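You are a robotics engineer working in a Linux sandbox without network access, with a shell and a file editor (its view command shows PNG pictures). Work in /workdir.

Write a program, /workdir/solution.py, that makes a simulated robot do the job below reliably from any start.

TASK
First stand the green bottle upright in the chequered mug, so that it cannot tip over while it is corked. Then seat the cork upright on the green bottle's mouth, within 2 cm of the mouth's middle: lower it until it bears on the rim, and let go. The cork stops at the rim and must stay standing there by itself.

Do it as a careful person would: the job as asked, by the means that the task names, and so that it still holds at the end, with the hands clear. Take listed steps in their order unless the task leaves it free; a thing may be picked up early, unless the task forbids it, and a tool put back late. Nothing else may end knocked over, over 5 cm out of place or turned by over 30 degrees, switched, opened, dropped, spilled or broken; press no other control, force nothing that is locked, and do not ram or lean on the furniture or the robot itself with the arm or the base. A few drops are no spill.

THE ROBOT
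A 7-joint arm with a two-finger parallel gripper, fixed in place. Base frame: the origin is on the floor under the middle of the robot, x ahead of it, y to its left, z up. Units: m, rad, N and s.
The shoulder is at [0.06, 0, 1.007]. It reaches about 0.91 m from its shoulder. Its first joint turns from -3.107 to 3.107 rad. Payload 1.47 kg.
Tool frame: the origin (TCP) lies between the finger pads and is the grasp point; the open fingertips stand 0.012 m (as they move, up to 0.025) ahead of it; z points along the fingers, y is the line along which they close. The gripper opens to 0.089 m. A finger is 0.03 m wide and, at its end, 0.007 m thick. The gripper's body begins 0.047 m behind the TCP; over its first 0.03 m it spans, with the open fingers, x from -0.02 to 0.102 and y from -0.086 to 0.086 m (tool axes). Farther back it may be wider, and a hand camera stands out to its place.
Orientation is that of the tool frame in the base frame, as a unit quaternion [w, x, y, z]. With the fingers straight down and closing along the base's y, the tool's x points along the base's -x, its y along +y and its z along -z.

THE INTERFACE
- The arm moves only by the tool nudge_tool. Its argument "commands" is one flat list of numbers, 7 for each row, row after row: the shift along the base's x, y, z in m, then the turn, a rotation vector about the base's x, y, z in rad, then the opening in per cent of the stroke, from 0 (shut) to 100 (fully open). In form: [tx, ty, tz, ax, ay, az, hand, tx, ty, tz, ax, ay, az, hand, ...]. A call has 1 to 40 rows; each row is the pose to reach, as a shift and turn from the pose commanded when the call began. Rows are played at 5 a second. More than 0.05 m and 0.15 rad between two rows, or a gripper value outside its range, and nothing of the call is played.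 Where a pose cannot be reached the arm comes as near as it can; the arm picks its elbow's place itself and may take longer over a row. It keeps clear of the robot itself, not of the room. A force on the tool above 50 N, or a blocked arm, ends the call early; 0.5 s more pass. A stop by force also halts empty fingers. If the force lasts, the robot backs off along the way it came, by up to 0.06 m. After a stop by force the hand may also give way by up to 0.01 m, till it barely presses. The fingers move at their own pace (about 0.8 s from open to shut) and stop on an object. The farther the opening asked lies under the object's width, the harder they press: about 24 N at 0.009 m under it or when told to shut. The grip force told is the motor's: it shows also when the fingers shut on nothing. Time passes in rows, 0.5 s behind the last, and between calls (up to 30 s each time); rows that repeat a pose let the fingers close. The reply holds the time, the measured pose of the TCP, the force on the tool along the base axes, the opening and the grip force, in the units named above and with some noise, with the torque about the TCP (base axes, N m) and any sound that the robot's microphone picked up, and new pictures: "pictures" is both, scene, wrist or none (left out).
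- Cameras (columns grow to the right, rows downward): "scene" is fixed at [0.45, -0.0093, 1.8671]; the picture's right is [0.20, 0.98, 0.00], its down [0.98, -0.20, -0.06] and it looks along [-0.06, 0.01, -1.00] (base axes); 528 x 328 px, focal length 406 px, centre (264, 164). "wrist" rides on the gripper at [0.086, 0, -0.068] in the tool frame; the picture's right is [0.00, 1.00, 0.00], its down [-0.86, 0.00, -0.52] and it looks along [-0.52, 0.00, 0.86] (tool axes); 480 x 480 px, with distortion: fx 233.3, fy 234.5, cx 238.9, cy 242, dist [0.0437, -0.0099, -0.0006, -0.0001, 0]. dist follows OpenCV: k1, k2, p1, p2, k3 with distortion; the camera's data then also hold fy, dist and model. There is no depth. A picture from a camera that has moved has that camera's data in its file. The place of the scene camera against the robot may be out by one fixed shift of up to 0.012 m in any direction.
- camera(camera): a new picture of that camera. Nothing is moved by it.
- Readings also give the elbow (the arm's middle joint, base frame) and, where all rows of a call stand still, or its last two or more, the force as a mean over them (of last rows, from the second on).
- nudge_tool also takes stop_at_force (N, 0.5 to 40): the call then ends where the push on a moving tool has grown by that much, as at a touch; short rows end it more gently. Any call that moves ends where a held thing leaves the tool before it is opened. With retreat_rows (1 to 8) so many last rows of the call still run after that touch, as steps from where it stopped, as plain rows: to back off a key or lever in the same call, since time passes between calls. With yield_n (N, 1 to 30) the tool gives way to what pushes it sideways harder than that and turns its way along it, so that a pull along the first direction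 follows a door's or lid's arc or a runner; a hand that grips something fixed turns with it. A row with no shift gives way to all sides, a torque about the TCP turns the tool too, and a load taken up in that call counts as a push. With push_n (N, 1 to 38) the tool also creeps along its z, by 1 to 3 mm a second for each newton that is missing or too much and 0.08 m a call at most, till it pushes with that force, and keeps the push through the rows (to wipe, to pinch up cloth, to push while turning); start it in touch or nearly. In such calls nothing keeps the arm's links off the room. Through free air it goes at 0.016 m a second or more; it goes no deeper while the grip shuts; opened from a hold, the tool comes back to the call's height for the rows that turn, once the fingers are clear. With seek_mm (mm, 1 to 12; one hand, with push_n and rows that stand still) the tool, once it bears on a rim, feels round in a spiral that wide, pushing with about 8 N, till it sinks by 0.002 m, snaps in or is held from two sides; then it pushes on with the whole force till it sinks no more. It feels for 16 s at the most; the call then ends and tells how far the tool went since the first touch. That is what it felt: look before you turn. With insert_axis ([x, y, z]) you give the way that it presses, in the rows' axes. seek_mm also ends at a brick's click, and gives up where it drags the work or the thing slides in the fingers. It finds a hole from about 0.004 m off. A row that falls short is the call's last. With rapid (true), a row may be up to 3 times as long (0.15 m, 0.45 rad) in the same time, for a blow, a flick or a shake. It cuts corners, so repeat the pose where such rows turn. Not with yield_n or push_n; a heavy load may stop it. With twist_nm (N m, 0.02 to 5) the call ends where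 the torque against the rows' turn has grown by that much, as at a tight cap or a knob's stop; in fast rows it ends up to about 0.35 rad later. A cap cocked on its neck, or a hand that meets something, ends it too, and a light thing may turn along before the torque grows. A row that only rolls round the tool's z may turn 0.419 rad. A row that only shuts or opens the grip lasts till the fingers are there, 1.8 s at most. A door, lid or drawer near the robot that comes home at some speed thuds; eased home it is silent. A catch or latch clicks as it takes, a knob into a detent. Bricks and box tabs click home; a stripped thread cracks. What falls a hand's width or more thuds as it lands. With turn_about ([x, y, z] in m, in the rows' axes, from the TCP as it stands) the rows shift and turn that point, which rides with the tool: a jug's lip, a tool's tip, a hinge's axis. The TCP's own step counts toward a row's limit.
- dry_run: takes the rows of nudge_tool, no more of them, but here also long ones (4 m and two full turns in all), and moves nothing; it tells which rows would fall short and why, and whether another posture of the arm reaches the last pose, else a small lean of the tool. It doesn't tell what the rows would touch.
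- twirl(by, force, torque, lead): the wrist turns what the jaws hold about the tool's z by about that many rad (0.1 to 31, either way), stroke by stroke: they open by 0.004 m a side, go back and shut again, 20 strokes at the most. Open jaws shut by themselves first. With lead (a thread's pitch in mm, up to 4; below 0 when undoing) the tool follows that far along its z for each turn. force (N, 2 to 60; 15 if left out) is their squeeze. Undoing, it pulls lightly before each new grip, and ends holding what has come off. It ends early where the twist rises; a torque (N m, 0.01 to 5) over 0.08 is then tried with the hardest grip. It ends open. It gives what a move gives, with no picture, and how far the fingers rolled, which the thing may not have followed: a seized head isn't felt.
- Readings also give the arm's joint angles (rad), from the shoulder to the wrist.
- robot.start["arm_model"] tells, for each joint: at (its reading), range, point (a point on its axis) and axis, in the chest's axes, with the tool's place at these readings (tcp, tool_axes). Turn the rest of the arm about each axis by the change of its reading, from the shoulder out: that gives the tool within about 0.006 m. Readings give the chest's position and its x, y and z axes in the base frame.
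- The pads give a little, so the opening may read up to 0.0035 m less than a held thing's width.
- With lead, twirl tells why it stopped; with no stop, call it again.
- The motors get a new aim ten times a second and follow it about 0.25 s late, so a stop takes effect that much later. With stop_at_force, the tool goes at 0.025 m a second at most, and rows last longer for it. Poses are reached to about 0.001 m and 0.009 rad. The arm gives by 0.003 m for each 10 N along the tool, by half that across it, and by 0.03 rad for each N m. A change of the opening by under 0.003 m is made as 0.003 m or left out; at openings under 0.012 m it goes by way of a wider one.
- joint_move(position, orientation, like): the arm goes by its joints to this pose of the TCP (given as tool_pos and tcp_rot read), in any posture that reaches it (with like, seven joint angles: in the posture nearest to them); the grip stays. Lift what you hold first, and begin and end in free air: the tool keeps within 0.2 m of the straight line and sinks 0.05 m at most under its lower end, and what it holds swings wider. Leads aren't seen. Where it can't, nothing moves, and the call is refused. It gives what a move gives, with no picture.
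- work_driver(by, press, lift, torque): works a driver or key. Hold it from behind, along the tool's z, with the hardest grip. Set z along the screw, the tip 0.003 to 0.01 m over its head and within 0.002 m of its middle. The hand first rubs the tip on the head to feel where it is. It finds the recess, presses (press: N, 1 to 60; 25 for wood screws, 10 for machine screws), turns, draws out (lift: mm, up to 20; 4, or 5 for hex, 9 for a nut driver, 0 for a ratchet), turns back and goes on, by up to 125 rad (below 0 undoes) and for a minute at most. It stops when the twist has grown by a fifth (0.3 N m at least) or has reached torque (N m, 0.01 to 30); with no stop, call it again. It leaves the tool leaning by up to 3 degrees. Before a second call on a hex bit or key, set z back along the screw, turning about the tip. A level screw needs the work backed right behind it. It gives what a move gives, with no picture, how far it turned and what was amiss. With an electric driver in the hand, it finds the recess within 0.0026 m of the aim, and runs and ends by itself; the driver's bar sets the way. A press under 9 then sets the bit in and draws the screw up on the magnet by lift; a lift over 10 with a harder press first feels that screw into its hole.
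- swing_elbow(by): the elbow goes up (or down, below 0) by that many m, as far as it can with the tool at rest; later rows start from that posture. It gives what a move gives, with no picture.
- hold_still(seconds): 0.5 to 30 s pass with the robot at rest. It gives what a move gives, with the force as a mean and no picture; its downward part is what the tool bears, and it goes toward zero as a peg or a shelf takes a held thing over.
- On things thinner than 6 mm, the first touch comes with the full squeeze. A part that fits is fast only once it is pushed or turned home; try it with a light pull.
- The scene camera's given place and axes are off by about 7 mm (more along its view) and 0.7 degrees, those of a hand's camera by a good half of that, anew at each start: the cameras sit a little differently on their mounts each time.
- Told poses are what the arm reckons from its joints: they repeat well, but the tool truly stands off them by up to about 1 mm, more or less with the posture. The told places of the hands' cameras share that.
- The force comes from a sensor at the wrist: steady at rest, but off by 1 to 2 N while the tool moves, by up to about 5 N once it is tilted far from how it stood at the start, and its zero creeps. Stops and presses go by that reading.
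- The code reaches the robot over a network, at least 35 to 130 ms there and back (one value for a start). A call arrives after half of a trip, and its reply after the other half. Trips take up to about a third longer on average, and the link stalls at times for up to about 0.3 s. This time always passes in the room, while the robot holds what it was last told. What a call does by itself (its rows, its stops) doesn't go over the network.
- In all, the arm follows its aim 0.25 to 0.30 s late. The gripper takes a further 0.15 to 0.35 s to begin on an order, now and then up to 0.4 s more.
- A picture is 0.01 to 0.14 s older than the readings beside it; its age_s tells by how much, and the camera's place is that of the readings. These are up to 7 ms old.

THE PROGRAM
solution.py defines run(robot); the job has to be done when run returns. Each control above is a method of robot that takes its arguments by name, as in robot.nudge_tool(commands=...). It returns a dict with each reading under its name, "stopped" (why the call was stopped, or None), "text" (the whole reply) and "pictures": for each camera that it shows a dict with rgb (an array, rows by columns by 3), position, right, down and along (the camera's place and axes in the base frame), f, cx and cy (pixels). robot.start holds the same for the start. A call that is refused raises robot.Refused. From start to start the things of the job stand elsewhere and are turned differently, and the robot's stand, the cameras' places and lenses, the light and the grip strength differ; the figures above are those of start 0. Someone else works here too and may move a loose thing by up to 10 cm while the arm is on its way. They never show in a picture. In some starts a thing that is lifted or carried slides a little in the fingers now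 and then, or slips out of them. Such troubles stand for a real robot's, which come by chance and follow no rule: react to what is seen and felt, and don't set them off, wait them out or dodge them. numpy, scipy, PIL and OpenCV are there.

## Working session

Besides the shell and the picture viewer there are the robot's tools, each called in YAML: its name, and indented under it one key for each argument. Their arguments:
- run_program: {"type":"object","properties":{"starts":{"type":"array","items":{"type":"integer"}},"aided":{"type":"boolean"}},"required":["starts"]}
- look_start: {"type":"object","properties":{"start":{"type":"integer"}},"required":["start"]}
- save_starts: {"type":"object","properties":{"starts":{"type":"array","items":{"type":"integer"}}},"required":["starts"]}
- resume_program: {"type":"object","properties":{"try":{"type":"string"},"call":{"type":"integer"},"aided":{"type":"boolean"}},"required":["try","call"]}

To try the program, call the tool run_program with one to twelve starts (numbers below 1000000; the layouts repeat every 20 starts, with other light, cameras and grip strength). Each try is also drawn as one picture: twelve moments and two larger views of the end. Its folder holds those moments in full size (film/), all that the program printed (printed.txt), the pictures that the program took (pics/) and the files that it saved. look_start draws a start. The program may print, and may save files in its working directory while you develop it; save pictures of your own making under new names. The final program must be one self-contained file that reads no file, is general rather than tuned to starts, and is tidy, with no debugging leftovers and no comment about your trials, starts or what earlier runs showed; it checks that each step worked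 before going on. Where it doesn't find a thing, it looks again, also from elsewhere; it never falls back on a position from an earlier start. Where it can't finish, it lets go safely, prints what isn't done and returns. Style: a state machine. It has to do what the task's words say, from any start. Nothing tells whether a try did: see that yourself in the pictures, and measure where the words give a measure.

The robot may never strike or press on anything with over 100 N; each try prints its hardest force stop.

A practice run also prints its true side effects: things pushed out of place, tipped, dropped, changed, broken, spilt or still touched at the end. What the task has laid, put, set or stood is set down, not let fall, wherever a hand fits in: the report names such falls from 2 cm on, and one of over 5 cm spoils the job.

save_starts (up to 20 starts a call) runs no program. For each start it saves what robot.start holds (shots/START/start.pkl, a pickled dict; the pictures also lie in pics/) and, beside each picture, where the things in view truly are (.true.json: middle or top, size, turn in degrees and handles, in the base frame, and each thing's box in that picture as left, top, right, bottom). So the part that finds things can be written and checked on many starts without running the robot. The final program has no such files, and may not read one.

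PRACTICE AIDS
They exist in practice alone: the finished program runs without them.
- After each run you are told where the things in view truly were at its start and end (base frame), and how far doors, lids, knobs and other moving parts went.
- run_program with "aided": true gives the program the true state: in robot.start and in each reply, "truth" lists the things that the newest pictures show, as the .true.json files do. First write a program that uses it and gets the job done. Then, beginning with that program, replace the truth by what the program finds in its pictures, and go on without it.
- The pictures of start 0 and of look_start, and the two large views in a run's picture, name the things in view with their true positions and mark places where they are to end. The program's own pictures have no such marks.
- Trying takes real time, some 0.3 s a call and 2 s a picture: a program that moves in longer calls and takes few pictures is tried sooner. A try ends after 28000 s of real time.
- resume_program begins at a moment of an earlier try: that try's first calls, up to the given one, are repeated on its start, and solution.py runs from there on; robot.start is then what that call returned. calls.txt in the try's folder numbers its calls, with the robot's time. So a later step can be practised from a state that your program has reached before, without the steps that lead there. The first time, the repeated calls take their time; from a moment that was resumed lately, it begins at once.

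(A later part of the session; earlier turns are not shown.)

```bash
cd /workdir; cat solution.py | sed -n 420,830p
```

```text
        seeing = [view for view in views if view.shows(spots).any()]
        if not any(shape is MUG or has_colour(view, shape, spots).any() for view in seeing):
            continue
        for axis in axes:
            guess = resting(shape, tile, axis)
            scores = likeness(seeing, guess, (), shifts)
            guess.score = scores.max()
            yield guess.moved(np.eye(3), shifts[scores.argmax()])


def search(views, shape, centre, radius, screens, fallen):
    """Guesses for the shape on the table about the centre, best first. Unless fallen, it stands."""
    guesses = list(scan(views, shape, [UP], centre, radius))
    if fallen:
        turns = np.linspace(0, 2 * np.pi, int(shape.height / 0.0022), endpoint=False)
        guesses += scan(views, shape, level(turns), centre, radius)
    guesses = sorted(guesses, key=lambda guess: -guess.score)[:60]
    return [guess for guess in guesses if coloured_right(views, guess, screens)][:8]


def settle(views, guess, screens):
    """The guess, slid level into the place where the views show it."""
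    spin = 0.004 / guess.shape.height if guess.lies else 0.0
    freedom = np.diag([0.0035, 0.0035, 0, 0, 0, spin])
    return fit(views, guess, freedom[freedom.any(axis=1)], screens)


def snugness(views, thing, screens):
    """How closely the thing's outline keeps to the crests of the edges beside it.

    Its sides, whose taper tells one end from the other, count once more by themselves.
    """
    whole, sides = [0.0], [0.0]
    for view in views:
        points, tangents, _ = view.edges(thing, screens)
        if len(points):
            strength = view.contrast(points, tangents, np.linspace(-3, 3, 13))
            shares = strength[:, 6] / (strength.max(axis=1) + 0.02)
            whole.extend(shares)
            sides.extend(shares[np.abs(tangents @ thing.axis) > 0.9])
    return np.mean(whole) + np.mean(sides)


def best_of(views, guesses, screens):
    """The guess that suits the views best once it is settled, or None if none does."""
    best, least = None, 0.0
    for guess in guesses:
        thing = settle(views, guess, screens)
        alike = likeness(views, thing, screens)[0]
        merit = thing.score + alike + snugness(views, thing, screens)
        if thing.score > CLEAR and alike > ALIKE and merit > least:
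            if thing.shape is not CORK or coloured_right(views, thing, screens):
                best, least = thing, merit
    return best


# ---------------------------------------------------------------- the arm

SWING = np.radians(28)      # the hand's usual heading off straight out: clear of the wrist's stop
WRIST_BACK = 0.247          # from the TCP to the middle of the wrist
ARM_SPAN = 0.649            # from the shoulder to the wrist, with the arm stretched
NEAREST = 0.29              # with the TCP nearer to the shoulder, the elbow swings far back
# Balls (x, y, z, radius; tool frame) that wrap the open fingers, the hand and its camera.
HAND_BALLS = np.array([(0, 0.05, -0.005, 0.022), (0, -0.05, -0.005, 0.022),
                       (0, 0.055, -0.07, 0.033), (0, -0.055, -0.07, 0.033), (0, 0, -0.085, 0.04),
                       (0.08, 0.025, -0.072, 0.034), (0.08, -0.025, -0.072, 0.034),
                       (0, 0, -0.15, 0.055)])


class Slipped(Exception):
    """The held thing has left the fingers."""


class Blocked(Exception):
    """A move has not got to its end."""


def bearing(place):
    """The direction from the shoulder to the place."""
    return heading_of(place - SHOULDER)


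def within(place, radius, least=0.0):
    """The place, moved toward or from the shoulder until it lies between the two radii."""
    distance = apart(place, SHOULDER)
    return place + level(bearing(place)) * (np.clip(distance, least, radius) - distance)


@dataclass
class Pose:
    """A pose of the tool whose fingers close horizontally. They lean by tilt from straight down
    toward the heading; the camera sits behind them and looks toward the heading."""
    position: np.ndarray
    heading: float
    tilt: float

    @classmethod
    def swung(cls, position, tilt, swing=SWING):
        return cls(position, bearing(position) + swing, tilt)

    @property
    def axes(self):
        y = level(self.heading + np.pi / 2)
        z = np.sin(self.tilt) * level(self.heading) - np.cos(self.tilt) * UP
        return np.column_stack([np.cross(y, z), y, z])

    @property
    def swing(self):
        return self.heading - bearing(self.position)

    @property
    def wrist(self):
        return self.position - WRIST_BACK * self.axes[:, 2]

    @property
    def in_range(self):
        return (apart(self.position, SHOULDER) >= NEAREST
                and np.linalg.norm(self.wrist - SHOULDER) <= ARM_SPAN)

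    @property
    def balls(self):
        """The middles and radii of balls that wrap the hand and the near end of the forearm."""
        hand = self.position + HAND_BALLS[:, :3] @ self.axes.T
        forearm = self.wrist + np.outer([0, 0.08, 0.16], unit(SHOULDER + 0.3 * UP - self.wrist))
        return np.vstack([hand, forearm]), np.append(HAND_BALLS[:, 3], [0.06] * 3)

    @property
    def sag(self):
        """How far the hand reaches below the TCP."""
        middles, radii = self.balls
        return self.position[2] - (middles[:, 2] - radii).min()

    def raised(self, z):
        """The pose at this height, drawn in toward the shoulder as far as the arm then needs."""
        wrist = self.wrist + (z - self.position[2]) * UP
        radius = np.sqrt((ARM_SPAN - 0.025) ** 2 - (wrist[2] - SHOULDER[2]) ** 2)
        return self.shifted(within(wrist, radius) - self.wrist)

    def shifted(self, shift):
        return Pose(self.position + shift, self.heading, self.tilt)

    def drawn_back(self):
        """The pose backed off along the fingers, clear of what was between them."""
        return self.shifted(-0.065 * self.axes[:, 2])

    def toward(self, goal, share):
        return Pose(self.position + share * (goal.position - self.position),
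                    self.heading + share * (goal.heading - self.heading),
                    self.tilt + share * (goal.tilt - self.tilt))

    def turn_to(self, goal):
        return abs(goal.heading - self.heading) + abs(goal.tilt - self.tilt)

    def room(self, thing):
        """The gap between the hand and the thing."""
        middles, radii = self.balls
        height = np.clip((middles - thing.foot) @ thing.axis, 0, thing.shape.height)
        outer = middles - thing.at(height[:, None])
        along = outer @ thing.axis
        across = np.linalg.norm(outer - along[:, None] * thing.axis, axis=1)
        across = np.maximum(across - thing.shape.radius_at(height), 0)
        return (np.hypot(across, along) - radii).min()


class Arm:
    """The robot's moves, each of them checked."""

    def __init__(self, robot):
        self.robot = robot
        self.reading = robot.start
        self.opening = 100.0
        self.loaded = False

    @property
    def hand(self):
        axes = Rotation.from_quat(np.roll(self.reading["tcp_rot"], -1)).as_matrix()
        return Hand(np.array(self.reading["tool_pos"]), axes, self.reading["gripper_width"])

    @property
    def pose(self):
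        hand = self.hand
        heading = heading_of(hand.axes[:, 1]) - np.pi / 2
        tilt = np.arctan2(hand.axes[:, 2] @ level(heading), -hand.axes[2, 2])
        by_joints = bearing(hand.position) + np.pi - self.reading["joint angles"][-1]
        turns = round((by_joints - heading) / (2 * np.pi))
        return Pose(hand.position, heading + 2 * np.pi * turns, tilt)

    def picture(self):
        return self.robot.camera(camera="wrist")["pictures"]["wrist"]

    def unfold(self, pose):
        """Go by the joints to the pose, with the elbow up."""
        quaternion = np.roll(Rotation.from_matrix(pose.axes).as_quat(), 1)
        self.reading = self.robot.joint_move(
            position=pose.position.tolist(), orientation=quaternion.tolist(),
            like=[bearing(pose.position), -0.3, 0.0, 1.8, 0.0, 1.7, np.pi - pose.swing])

    def split(self, route, step, turn):
        """The route as poses that lie at most a step and a turn apart."""
        poses = []
        for last, goal in zip([self.pose, *route], route):
            length = np.linalg.norm(goal.position - last.position)
            count = int(np.ceil(max(length / step, last.turn_to(goal) / turn, 1)))
            poses += [last.toward(goal, (k + 1) / count) for k in range(count)]
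        return poses

    def rows(self, poses):
        """The poses as the commands of one call."""
        hand = self.hand
        return [float(value) for pose in poses for value in
                (*(pose.position - hand.position),
                 *Rotation.from_matrix(pose.axes @ hand.axes.T).as_rotvec(), self.opening)]

    def reaches(self, route):
        reply = self.robot.dry_run(commands=self.rows(self.split(route, 0.15, 0.4)))
        return "would fall short" not in reply["text"]

    def play(self, poses, **options):
        self.reading = self.robot.nudge_tool(commands=self.rows(poses), **options)
        if self.loaded and self.hand.width < 0.012:
            raise Slipped

    def move(self, *route, step=0.03):
        """Go through free air along the route."""
        poses = self.split(route, step, 0.1)
        for first in range(0, len(poses), 25):
            part = poses[first:first + 25]
            self.play(part + part[-1:])
            short = np.linalg.norm(self.hand.position - part[-1].position)
            if self.reading["stopped"] or short > 0.015:
                raise Blocked

    def feel(self, goal, force, step=0.005):
        """Go slowly toward the goal; tells whether a touch ended the move."""
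        poses = self.split([goal], step, 0.05)
        for first in range(0, len(poses), 40):
            self.play(poses[first:first + 40], stop_at_force=force)
            if self.reading["stopped"]:
                return True
        return False

    def set_fingers(self, width):
        self.opening = float(np.clip(100 * width / OPEN_WIDTH, 0, 100))
        self.loaded = False
        self.reading = self.robot.nudge_tool(commands=[0, 0, 0, 0, 0, 0, self.opening] * 3)


# ---------------------------------------------------------------- grasps

@dataclass
class Handling:
    """How a kind of piece is gripped and set down."""
    grip: float             # the TCP's height over the foot of the standing piece
    tilts: tuple            # of the hand in degrees, the most convenient first
    lying_grip: float       # the same for a piece that lies on its side
    lying_ways: tuple       # tilts, each with the hand's heading counted from the piece's axis
    widths: tuple           # between which the fingers shut on it
    slide: float            # how far it may slide in the fingers from one look to the next
    play: float             # and how far it may turn there
    aim: float              # how well it must be in line with its seat before it is lowered
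    seated: float           # how far from the middle of its seat it may stand


HANDLING = {
    BOTTLE: Handling(grip=0.2, tilts=(22, 35, 50, 62),
                     lying_grip=0.105, lying_ways=((-25, 0), (-40, 0), (-12, 0), (-35, 180)),
                     widths=(0.019, 0.064), slide=0.04, play=0.004, aim=0.004, seated=0.012),
    CORK: Handling(grip=0.035, tilts=(20, 30, 5),
                   lying_grip=0.021, lying_ways=((-20, 0), (-35, 0), (-5, 0), (10, 0), (-50, 0),
                                                 (-35, 180), (-50, 180)),
                   widths=(0.015, 0.028), slide=0.012, play=0.04, aim=0.0025, seated=0.007),
}
SWINGS = np.radians((28, 60, 90, 332, 300, 270, 135, 225, 180))


def grasp_of(thing, tilt, swing):
    """The tool's pose for gripping the thing.

    For a lying thing the swing counts from its axis; at 0, tilting the hand will stand it up. An
    overturned thing is taken with the pads' front edge, so that it can be laid on its side.
    """
    handling = HANDLING[thing.shape]
    if not thing.lies:
        height = min(thing.foot[2], thing.top[2]) + handling.grip
        pose = Pose.swung(np.array([*thing.middle[:2], height]), tilt, swing)
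        return pose if thing.axis[2] > 0 else pose.shifted(-0.01 * level(pose.heading))
    heading = heading_of(thing.axis) + swing
    spot = thing.middle + (handling.lying_grip - thing.shape.height / 2) * level(heading)
    swing = np.clip((heading - bearing(spot)) % (2 * np.pi), 0.2, 2 * np.pi - 0.2)
    pose = Pose.swung(spot, tilt, swing)
    lowest = spot[2] - FINGERTIP * np.cos(tilt) - PAD_HALF * abs(np.sin(tilt))
    return pose.shifted(-pose.axes[:, 2] * max(0.004, TABLE_Z + 0.003 - lowest) / np.cos(tilt))


def can_stand(held):
    """Whether the held thing (tool frame) can be stood up without pointing the fingers up."""
    return held.axis[2] < 0.4


def holding(held, spot, swing):
    """The pose that holds the thing's foot at the spot: upright if it can, else on its side."""
    tilt = np.arctan2(-held.axis[0], -held.axis[2])
    if not can_stand(held):
        tilt = tilt % -(2 * np.pi) + np.pi / 2
    pose = Pose.swung(spot, tilt, swing)
    return pose.shifted(-pose.axes @ held.foot)


def fit_in_hand(view, held, screens):
    """The held thing (tool frame) as the view shows it: it may have slid in the fingers."""
    hand, play = view.hand, HANDLING[held.shape].play
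    thing = hand.to_base(held)
    across = hand.axes[:, 1]
    beside = np.cross(thing.axis, across)
    freedom = np.zeros((5, 6))
    freedom[:3, :3] = 0.003 * thing.axis, 0.0015 * beside, 0.001 * across
    freedom[3:, 3:] = play * across, min(play, 0.015) * beside
    best, least = thing, -1.0
    for slide in np.arange(0, HANDLING[held.shape].slide, 0.007):
        guess = fit([view], thing.moved(np.eye(3), -slide * UP), freedom, screens, hand.position)
        alike = likeness([view], guess, screens)[0]
        if guess.score > CLEAR and alike > least:
            best, least = guess, alike + 0.05
    return hand.to_tool(best)


# ---------------------------------------------------------------- the job

HEADROOM = 0.025
ROOMY = 0.04            # a gap round the hand that also takes in the mug's handle
LOOKOUT_Z = 1.15
CLOSE_LOOK_Z = 1.1
LOOKOUTS = [Pose.swung(SHOULDER + radius * level(np.radians(angle)), 0.0).raised(LOOKOUT_Z)
            for radius, angle in ((0.4, 20), (0.4, -12), (0.4, -45), (0.48, -25), (0.48, 5),
                                  (0.48, 35), (0.35, 55), (0.3, 0))]
EASY_REACH = 0.55       # from the shoulder: within it a piece can be gripped in any way
WIDE_TURN = 1.3
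MAX_VISITS = 30
MAX_LOOKS = 44
MAX_BLOCKS = 4


class Job:
    """The state machine. Each state is a method that returns the next state.

    unfold -> survey, then for the bottle and after it for the cork:
    approach -> close_in -> grip -> carry -> aim -> lower -> release -> check.
    A thing that is not where it was leads to find, one that slips out to after_slip.
    """

    def __init__(self, robot):
        self.arm = Arm(robot)
        self.mounts = []        # measurements of the hand camera's mounting error
        self.things = {}        # what stands about, by shape
        self.last_seen = {}     # where to begin looking for a thing that is missing
        self.dismissed = []     # places where the piece seemed to be but could not be taken
        self.looks = 0          # made in search of missing things since the last grip
        self.blocks = 0         # how often a move did not get to its end
        self.piece = BOTTLE     # the shape to be placed next
        self.fallen = False     # whether the piece may have fallen over
        self.choice = None      # the tilt and swing that it is gripped with
        self.grasp = None
        self.held = None        # the piece in the tool's frame, while it is gripped
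        self.stopover = None    # a spot where it must be set down and gripped anew, if any
        self.misses = 0         # how often it was lowered in vain in this grip
        self.swing = SWING      # of the hand while it sets the piece down
        self.trouble = None

    def run(self):
        state, visits = self.unfold, Counter()
        while state:
            visits[state, self.piece] += 1
            if visits[state, self.piece] > MAX_VISITS:
                state = self.fail(f"the step '{state.__name__}' keeps failing")
            try:
                state = state()
            except Slipped:
                state = self.after_slip
            except (Blocked, self.arm.robot.Refused):
                state = self.after_block

    def fail(self, trouble):
        self.trouble = trouble
        return self.give_up

    # ------------------------------------------------------------ seeing

    def others(self, *shapes):
        return [thing for shape, thing in self.things.items() if shape not in shapes]

    def note(self, shape, thing):
        """Remember where the shape is, or that it is missing; tells whether it is there."""
        if thing:
            self.things[shape] = thing
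            self.last_seen.setdefault(shape, thing.middle)
        else:
            self.things.pop(shape, None)
        return thing is not None

    def snap(self):
        """A picture with the hand's pose; the first ones with open fingers calibrate the camera."""
        picture, hand = self.arm.picture(), self.arm.hand
        if len(self.mounts) < 5 and hand.width > OPEN_WIDTH - 0.001:
            mount, score = measure_mount(picture, hand)
            if score > 0.8:
                self.mounts.append(mount)
        return picture, hand

    def view_of(self, picture, hand):
        return View(picture, hand, np.median(self.mounts or [np.zeros(6)], axis=0))
```

```bash
cd /workdir; cat solution.py | sed -n 830,1226p
```

```text
    def look(self):
        """A new view. It also tells how the held piece sits in the fingers by now."""
        view = self.view_of(*self.snap())
        if self.held:
            self.held = fit_in_hand(view, self.held, self.others())
            view.screens = [view.hand.to_base(self.held)]
        return view

    def confirm(self, views, shape, guesses):
        """Whether the views bear out one of the guesses; a fallen cork is also tried reversed."""
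        if shape is CORK and self.fallen:
            guesses = guesses + [resting(shape, guess.middle, -guess.axis) for guess in guesses
                                 if guess.foot[2] < TABLE_Z + 0.05]
        return self.note(shape, best_of(views, guesses, self.others(shape)))

    def guesses(self, views, shape, centre=SHOULDER, radius=0.95):
        """Where on the table about the centre the views seem to show the shape."""
        fallen = self.fallen and shape is self.piece
        return self.sifted(search(views, shape, centre, radius, self.others(shape), fallen))

    def sifted(self, guesses):
        """The guesses, without those at places that have been dismissed."""
        return [guess for guess in guesses
                if all(apart(guess.middle, place) > 0.02 for place in self.dismissed)]

    def track(self, view, shape):
        """Whether the view shows the thing, where it was or moved a little.

        A fallen piece may lie any way round, so that a new place for it needs a better likeness.
        """
        thing = self.things[shape]
        least = STRIKING if self.fallen and shape is self.piece else 0.0
        elsewhere = [guess for guess in self.guesses([view], shape, thing.middle, 0.13)
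                     if guess.offset(thing) > 0.005 and guess.score > least]
        return self.confirm([view], shape, [thing] + elsewhere)

    def seat(self):
        """Where the piece's foot is to go: the floor of the mug, or the bottle's mouth."""
        if self.stopover is not None:
            return self.stopover
        return self.things[MUG].at(MUG_FLOOR) if self.piece is BOTTLE else self.things[BOTTLE].top

    def track_seat(self, view):
        """Whether the seat is there, as far as the view can tell; its place is updated."""
        if self.stopover is not None:
            return True
        mug = self.things[MUG]
        if view.edges(mug, self.others(MUG))[2] > 0.2 and not self.track(view, MUG):
            return False
        if self.piece is CORK and not self.confirm([view], BOTTLE, [self.bottle_in_mug()]):
            return self.note(MUG, None)
        return True

    def bottle_in_mug(self):
        """Where the bottle is expected once it stands in the mug."""
        floor, bottle = self.things[MUG].at(MUG_FLOOR), self.things.get(BOTTLE)
        if bottle and apart(bottle.foot, floor) < HANDLING[BOTTLE].seated:
            floor[:2] = bottle.foot[:2]
        return Thing(BOTTLE, floor, UP)

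    # ------------------------------------------------------------ planning

    def route(self, goal):
        """The way to the goal: up, across over everything that stands about, and down."""
        here = self.arm.pose
        if apart(here.position, goal.position) < 0.02 and here.turn_to(goal) < 0.15:
            return [goal]
        tallest = max([TABLE_Z + BOTTLE.height] + [thing.highest for thing in self.others()])
        z = tallest + max(here.sag, goal.sag)
        if self.held:
            line = np.linspace(here.position, goal.position, 30)
            below = [thing.highest for thing in self.others()
                     if apart(line, thing.top).min() < 0.13]
            z = max(z, max([TABLE_Z + 0.05] + below) + np.linalg.norm(self.held.foot))
        z += HEADROOM
        return [end.raised(z) for end in (here, goal) if end.position[2] < z - 0.005] + [goal]

    def face(self, goal):
        """Make a wide turn of the empty hand beforehand, high up and by the joints."""
        here = self.arm.pose
        if not self.held and abs(goal.heading - here.heading) > WIDE_TURN:
            self.arm.move(here.raised(LOOKOUT_Z))
            self.arm.unfold(Pose(within(goal.position, 0.42), goal.heading, 0.0).raised(LOOKOUT_Z))

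    def can_go(self, way):
        """Whether the arm can travel to the way's first pose and go on through the others."""
        if not all(pose.in_range for pose in way):
            return False
        self.face(way[0])
        return self.arm.reaches(self.route(way[0]) + way[1:])

    def travel(self, goal):
        self.face(goal)
        self.arm.move(*self.route(goal))

    def choose(self, ways):
        """Of the ways (lists of poses, by key) the key of a roomy one that is in reach, or None."""
        def room(way):
            poses = self.arm.split(self.route(way[0]) + way[1:], 0.04, 1.0)[-12:]
            gaps = [pose.room(thing) for pose in poses for thing in self.others(self.piece)]
            return round(min(gaps + [ROOMY]), 2)

        rooms = {key: room(way) for key, way in ways.items()}
        keys = sorted((key for key in ways if rooms[key] > 0), key=lambda key: -rooms[key])
        return next((key for key in keys if self.can_go(ways[key])), None)

    def standoff(self, grasp):
        """The pose a little back along the fingers, and over all that is near the grasp."""
        near = [thing.highest for thing in self.others() if grasp.room(thing) < ROOMY]
        rise = max(near + [TABLE_Z + CORK.height]) + grasp.sag + 0.02 - grasp.position[2]
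        rise = max(rise, 0.045)
        back = np.clip(rise * np.tan(grasp.tilt), -0.07, 0.07)
        return grasp.shifted(rise * UP - back * level(grasp.heading))

    def over_seat(self, gap, swing=None):
        """The pose that holds the piece with its foot this far over its seat."""
        return holding(self.held, self.seat() + gap * UP, self.swing if swing is None else swing)

    def slack(self):
        """How far off its seat's height the piece may touch down; in a makeshift grip it sags."""
        if self.stopover is None:
            return 0.007
        return 0.015 if can_stand(self.held) else 0.025

    def entry_gap(self):
        """How far over its seat the piece's foot is clear of it."""
        mug = self.things[MUG]
        depth = mug.top[2] - self.seat()[2] if apart(self.seat(), mug.foot) < MUG.bore else 0.0
        return 0.008 + self.slack() + max(depth, 0.0)

    def free_spot(self, place):
        """The nearest spot to the place, free and in easy reach, for the held piece's foot."""
        place = np.array([*place[:2], TABLE_Z + (0 if can_stand(self.held) else self.piece.radius)])
        spots = [spot for spot in place + square(0.42, 0.03)
                 if spot[0] > TABLE_FRONT + 0.08 and apart(spot, SHOULDER) < EASY_REACH
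                 and all(apart(spot, thing.middle) > 0.16 for thing in self.others())]
        return min(spots, key=lambda spot: apart(spot, place), default=place)

    def lookouts(self, shape):
        """Poses to look for the shape from: about where it was seen last, then all around."""
        poses = list(LOOKOUTS)
        if shape in self.last_seen:
            place = within(self.last_seen[shape], EASY_REACH, least=0.46)
            ahead, left = level(bearing(place) + np.array([0, np.pi / 2]))
            poses[:0] = [Pose.swung(place - back * ahead + aside * left, 0.0).raised(CLOSE_LOOK_Z)
                         for back, aside in ((0.05, 0.15), (0.16, 0.0), (0.05, -0.15))]
        if self.held:
            z = TABLE_Z + BOTTLE.height + np.linalg.norm(self.held.foot) + HEADROOM
            here = self.arm.pose
            tilt = np.clip(here.tilt, 0.0, 0.6)
            poses = [Pose.swung(pose.position, tilt, here.swing).raised(max(z, LOOKOUT_Z))
                     for pose in poses]
        return poses

    # ------------------------------------------------------------ states

    def unfold(self):
        """Bring the arm into its working posture."""
        self.arm.unfold(LOOKOUTS[0])
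        self.arm.set_fingers(OPEN_WIDTH)
        return self.survey

    def survey(self):
        """Look over the table from three places and note what stands on it."""
        shots = [self.snap()]
        for pose in LOOKOUTS[1:3]:
            self.travel(pose)
            shots.append(self.snap())
        views = [self.view_of(*shot) for shot in shots]
        for shape in (MUG, BOTTLE, OTHER_BOTTLE, CORK):
            self.confirm(views, shape, self.guesses(views, shape))
        return self.resume

    def resume(self):
        """Go on with the piece, once it and its seat are known."""
        if self.missing():
            return self.find
        return self.carry if self.held else self.approach

    def missing(self):
        """The first shape that is needed next and whose place is not known, or None."""
        needed = [MUG] + [BOTTLE] * (self.piece is CORK) + [self.piece] * (not self.held)
        return next((shape for shape in needed if shape not in self.things), None)

    def find(self):
        """Look for what is missing from one place after another, then anew and more widely."""
        shape, views = self.missing(), []
        for pose in self.lookouts(shape):
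            if self.looks >= MAX_LOOKS:
                return self.fail(f"the {shape.name} is nowhere to be found within reach")
            if self.can_go([pose]):
                self.travel(pose)
                self.looks += 1
                views = views[-2:] + [self.look()]
                if len(views) == 3 and self.spot(views, shape):
                    return self.resume
        self.fallen, self.dismissed = self.fallen or shape is self.piece, []
        return self.find

    def spot(self, views, shape):
        """Whether the views show the shape on its seat, near its last place or anywhere else."""
        guesses = []
        if shape is BOTTLE:
            guesses.append(self.bottle_in_mug())
        if shape is CORK:
            guesses.append(Thing(CORK, self.things[BOTTLE].top, UP))
        if shape not in (MUG, self.piece):
            return self.confirm(views, shape, guesses)
        near = self.guesses(views, shape, self.last_seen.get(shape, SHOULDER), 0.25)
        return (self.confirm(views, shape, self.sifted(guesses) + near)
                or self.confirm(views, shape, self.guesses(views, shape)))

    def approach(self):
        """Bring the open hand before the piece and see whether it is still there."""
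        thing, handling, ways = self.things[self.piece], HANDLING[self.piece], {}
        standing_ways = [(tilt, swing) for swing in SWINGS for tilt in np.radians(handling.tilts)]
        for tilt, swing in np.radians(handling.lying_ways) if thing.lies else standing_ways:
            grasp = grasp_of(thing, tilt, swing)
            ways[tilt, swing] = [self.standoff(grasp), grasp, grasp.shifted(0.04 * UP)]
        self.choice = self.choose(ways)
        if self.choice:
            standoff, self.grasp, _ = ways[self.choice]
            self.travel(standoff)
            if self.track(self.look(), self.piece):
                return self.close_in if self.follow(thing) else self.approach
        self.dismissed.append(thing.middle)
        self.note(self.piece, None)
        return self.find

    def follow(self, before):
        """Suit the grasp to where the piece is seen now, unless that needs a new approach."""
        thing = self.things[self.piece]
        grasp = grasp_of(thing, *self.choice)
        if thing.offset(before) > 0.02 or grasp.turn_to(self.grasp) > 0.4:
            return False
        self.grasp = grasp
        return True

    def close_in(self):
        """Bring the fingers round the piece and see that it is between them."""
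        thing, retreat = self.things[self.piece], self.standoff(self.grasp)
        touched = self.arm.feel(self.grasp, force=4)
        if self.track(self.look(), self.piece) and not touched and self.follow(thing):
            return self.grip if self.things[self.piece].offset(thing) < 0.003 else self.close_in
        self.arm.move(retreat, step=0.015)
        return self.resume

    def grip(self):
        """Shut the fingers, lift the piece a little and see that it has come along.

        A piece held the wrong way round, or a bottle that lay or has slid, needs a second grip.
        """
        thing = self.things[self.piece]
        self.arm.set_fingers(0.0)
        narrowest, widest = HANDLING[self.piece].widths
        if not narrowest < self.arm.hand.width < widest:
            self.arm.set_fingers(OPEN_WIDTH)
            self.arm.move(self.standoff(self.grasp), step=0.015)
            return self.approach
        held = self.arm.hand.to_tool(thing)
        self.held = held = Thing(self.piece, held.foot * [1, 0, 1], unit(held.axis * [1, 0, 1]))
        self.note(self.piece, None)
        self.arm.loaded, self.dismissed, self.misses, self.looks = True, [], 0, 0
        self.arm.move(self.arm.pose.shifted(0.03 * UP), step=0.015)
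        self.look()
        if not can_stand(self.held):
            self.stopover = self.free_spot(thing.middle)
        elif self.piece is BOTTLE and thing.lies:
            self.stopover = resting(self.piece, thing.middle, UP).foot
        elif self.piece is BOTTLE and self.held.offset(held) > 0.012:
            self.stopover = thing.foot
            return self.lower
        return self.carry

    def carry(self):
        """Take the piece to its seat; the bottle stops beside the mug, so as not to hide it."""
        gap, ways = self.entry_gap() + HEADROOM, {}
        for swing in SWINGS[abs(SWINGS - self.arm.pose.swing) < 2.5]:
            down = self.over_seat(0.0, swing)
            ways[swing] = [self.over_seat(gap, swing), down, down.drawn_back()]
        self.swing = self.choose(ways)
        if self.swing is None:
            return self.fail(f"the place for the {self.piece.name} is out of reach")
        over = self.over_seat(gap)
        if self.piece is BOTTLE and self.stopover is None:
            side = np.sign((self.arm.pose.position - over.position) @ over.axes[:, 1])
            over = over.shifted(0.09 * side * over.axes[:, 1] - 0.04 * level(over.heading))
        self.travel(over)
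        return self.aim if self.track_seat(self.look()) else self.resume

    def aim(self):
        """Hold the piece just over its seat until a look shows the two in line."""
        goal = self.over_seat(self.entry_gap())
        if apart(self.arm.pose.position, goal.position) > 0.01:
            self.arm.move(goal.shifted(HEADROOM * UP), goal, step=0.02)
        else:
            self.arm.move(goal, step=0.01)
        if not self.track_seat(self.look()):
            return self.resume
        return self.lower if apart(self.miss(), 0.0) < HANDLING[self.piece].aim else self.aim

    def miss(self):
        """Where the held piece's foot is, counted from its seat."""
        return self.arm.hand.to_base(self.held).foot - self.seat()

    def lower(self):
        """Lower the piece until it bears, and see that it does so on its seat."""
        start, slack = self.arm.pose, self.slack()
        end = start.shifted(-self.miss())
        above, below = end.shifted((slack + 0.005) * UP), end.shifted(-(slack + 0.001) * UP)
        touched = self.miss()[2] > slack + 0.023 and self.arm.feel(above, force=3)
        touched = touched or self.arm.feel(below, force=2, step=0.002)
        if self.track_seat(self.look()) and touched:
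            miss = self.miss()
            if abs(miss[2]) < slack and apart(miss, 0.0) < HANDLING[self.piece].seated:
                return self.release
        self.arm.move(start.shifted(HEADROOM * UP), step=0.015)
        self.misses += 1
        if self.piece is BOTTLE and self.misses > 1:
            self.stopover = self.free_spot(self.grasp.position)
        return self.resume

    def release(self):
        """Let go and draw the hand back along the fingers."""
        thing = self.arm.hand.to_base(self.held)
        self.let_go()
        if self.stopover is None:
            foot = np.array([*thing.foot[:2], self.seat()[2]])
            self.note(self.piece, Thing(self.piece, foot, UP))
            return self.check
        self.stopover = None
        self.note(self.piece, resting(self.piece, thing.middle, thing.axis))
        return self.approach

    def let_go(self):
        self.held = None
        self.arm.set_fingers(self.arm.hand.width + 0.035)
        self.arm.move(self.arm.pose.drawn_back(), step=0.015)
        self.arm.set_fingers(OPEN_WIDTH)

    def check(self):
        """See from two places that the piece stands upright on its seat by itself."""
        views, seat = [], self.seat()
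        ahead, left = level(bearing(seat) + SWING + np.array([0, np.pi / 2]))
        for aside in (-0.05, 0.05):
            self.travel(Pose.swung(seat - 0.1 * ahead + aside * left, 0.0).raised(CLOSE_LOOK_Z))
            views.append(self.look())
        self.last_seen[self.piece] = seat
        if not self.confirm(views, self.piece, [self.things[self.piece]]):
            self.fallen = True
            return self.find
        if self.piece is BOTTLE and not self.confirm(views, MUG, [self.things[MUG]]):
            return self.find
        if apart(self.things[self.piece].foot, self.seat()) > HANDLING[self.piece].seated:
            return self.approach
        if self.piece is CORK:
            return self.finish
        self.piece, self.fallen = CORK, False
        return self.resume

    def finish(self):
        print("The green bottle stands in the mug and the cork stands on its mouth.")

    def after_slip(self):
        """The piece has fallen: get clear of it, and find out where it is."""
        if self.held:
            print(f"The {self.piece.name} has slipped out of the fingers.")
            self.last_seen[self.piece] = self.arm.hand.to_base(self.held).middle
        self.held, self.stopover, self.fallen, self.arm.loaded = None, None, True, False
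        self.travel(self.lookouts(self.piece)[0])
        self.arm.set_fingers(OPEN_WIDTH)
        return self.resume

    def after_block(self):
        """A move was stopped or refused: rise and look again."""
        self.blocks += 1
        self.arm.feel(self.arm.pose.shifted(0.04 * UP), force=10)
        if not self.held:
            self.arm.set_fingers(OPEN_WIDTH)
            self.note(self.piece, None)
        return self.resume if self.blocks < MAX_BLOCKS else self.fail("the arm keeps being stopped")

    def give_up(self):
        """Put back what is held, get clear, and tell what is left undone."""
        with suppress(Slipped, Blocked, self.arm.robot.Refused):
            if self.held:
                self.travel(self.grasp.shifted(0.03 * UP))
                self.arm.feel(self.grasp.shifted(-0.005 * UP), force=3)
                self.let_go()
            self.travel(LOOKOUTS[0])
        undone = "The green bottle is not in the mug and the" if self.piece is BOTTLE else "The"
        print(f"{undone} cork is not on the bottle: {self.trouble}.")


def run(robot):
    Job(robot).run()
```

```bash
cd /workdir; grep -n "^==" runs/030_start130/log.txt | head -60; ls runs/030_start130
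```

```text
1:== unfold green bottle
4:== survey green bottle
18:== resume green bottle
19:== approach green bottle
24:== close_in green bottle
28:== grip green bottle
33:== lower green bottle
37:== release green bottle
41:== approach green bottle
46:== close_in green bottle
50:== grip green bottle
55:== lower green bottle
59:== release green bottle
63:== approach green bottle
68:== close_in green bottle
72:== grip green bottle
77:== lower green bottle
81:== release green bottle
85:== approach green bottle
90:== close_in green bottle
94:== grip green bottle
99:== lower green bottle
103:== release green bottle
107:== approach green bottle
112:== close_in green bottle
116:== grip green bottle
121:== DROP bottle
127:== after_slip green bottle
130:== resume green bottle
131:== find green bottle
143:== resume green bottle
144:== approach green bottle
151:== close_in green bottle
155:== grip green bottle
160:== carry green bottle
166:== aim green bottle
170:== lower green bottle
174:== release green bottle
178:== approach green bottle
185:== close_in green bottle
189:== grip green bottle
194:== carry green bottle
197:== after_slip green bottle
202:== resume green bottle
203:== find green bottle
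273:== find green bottle
327:== resume green bottle
328:== approach green bottle
335:== find green bottle
370:== resume green bottle
371:== approach green bottle
378:== find green bottle
450:== find green bottle
492:== give_up green bottle
calls.txt
film
film.png
log.pkl
log.txt
mounts.pkl
pics
printed.txt
solution.py
```

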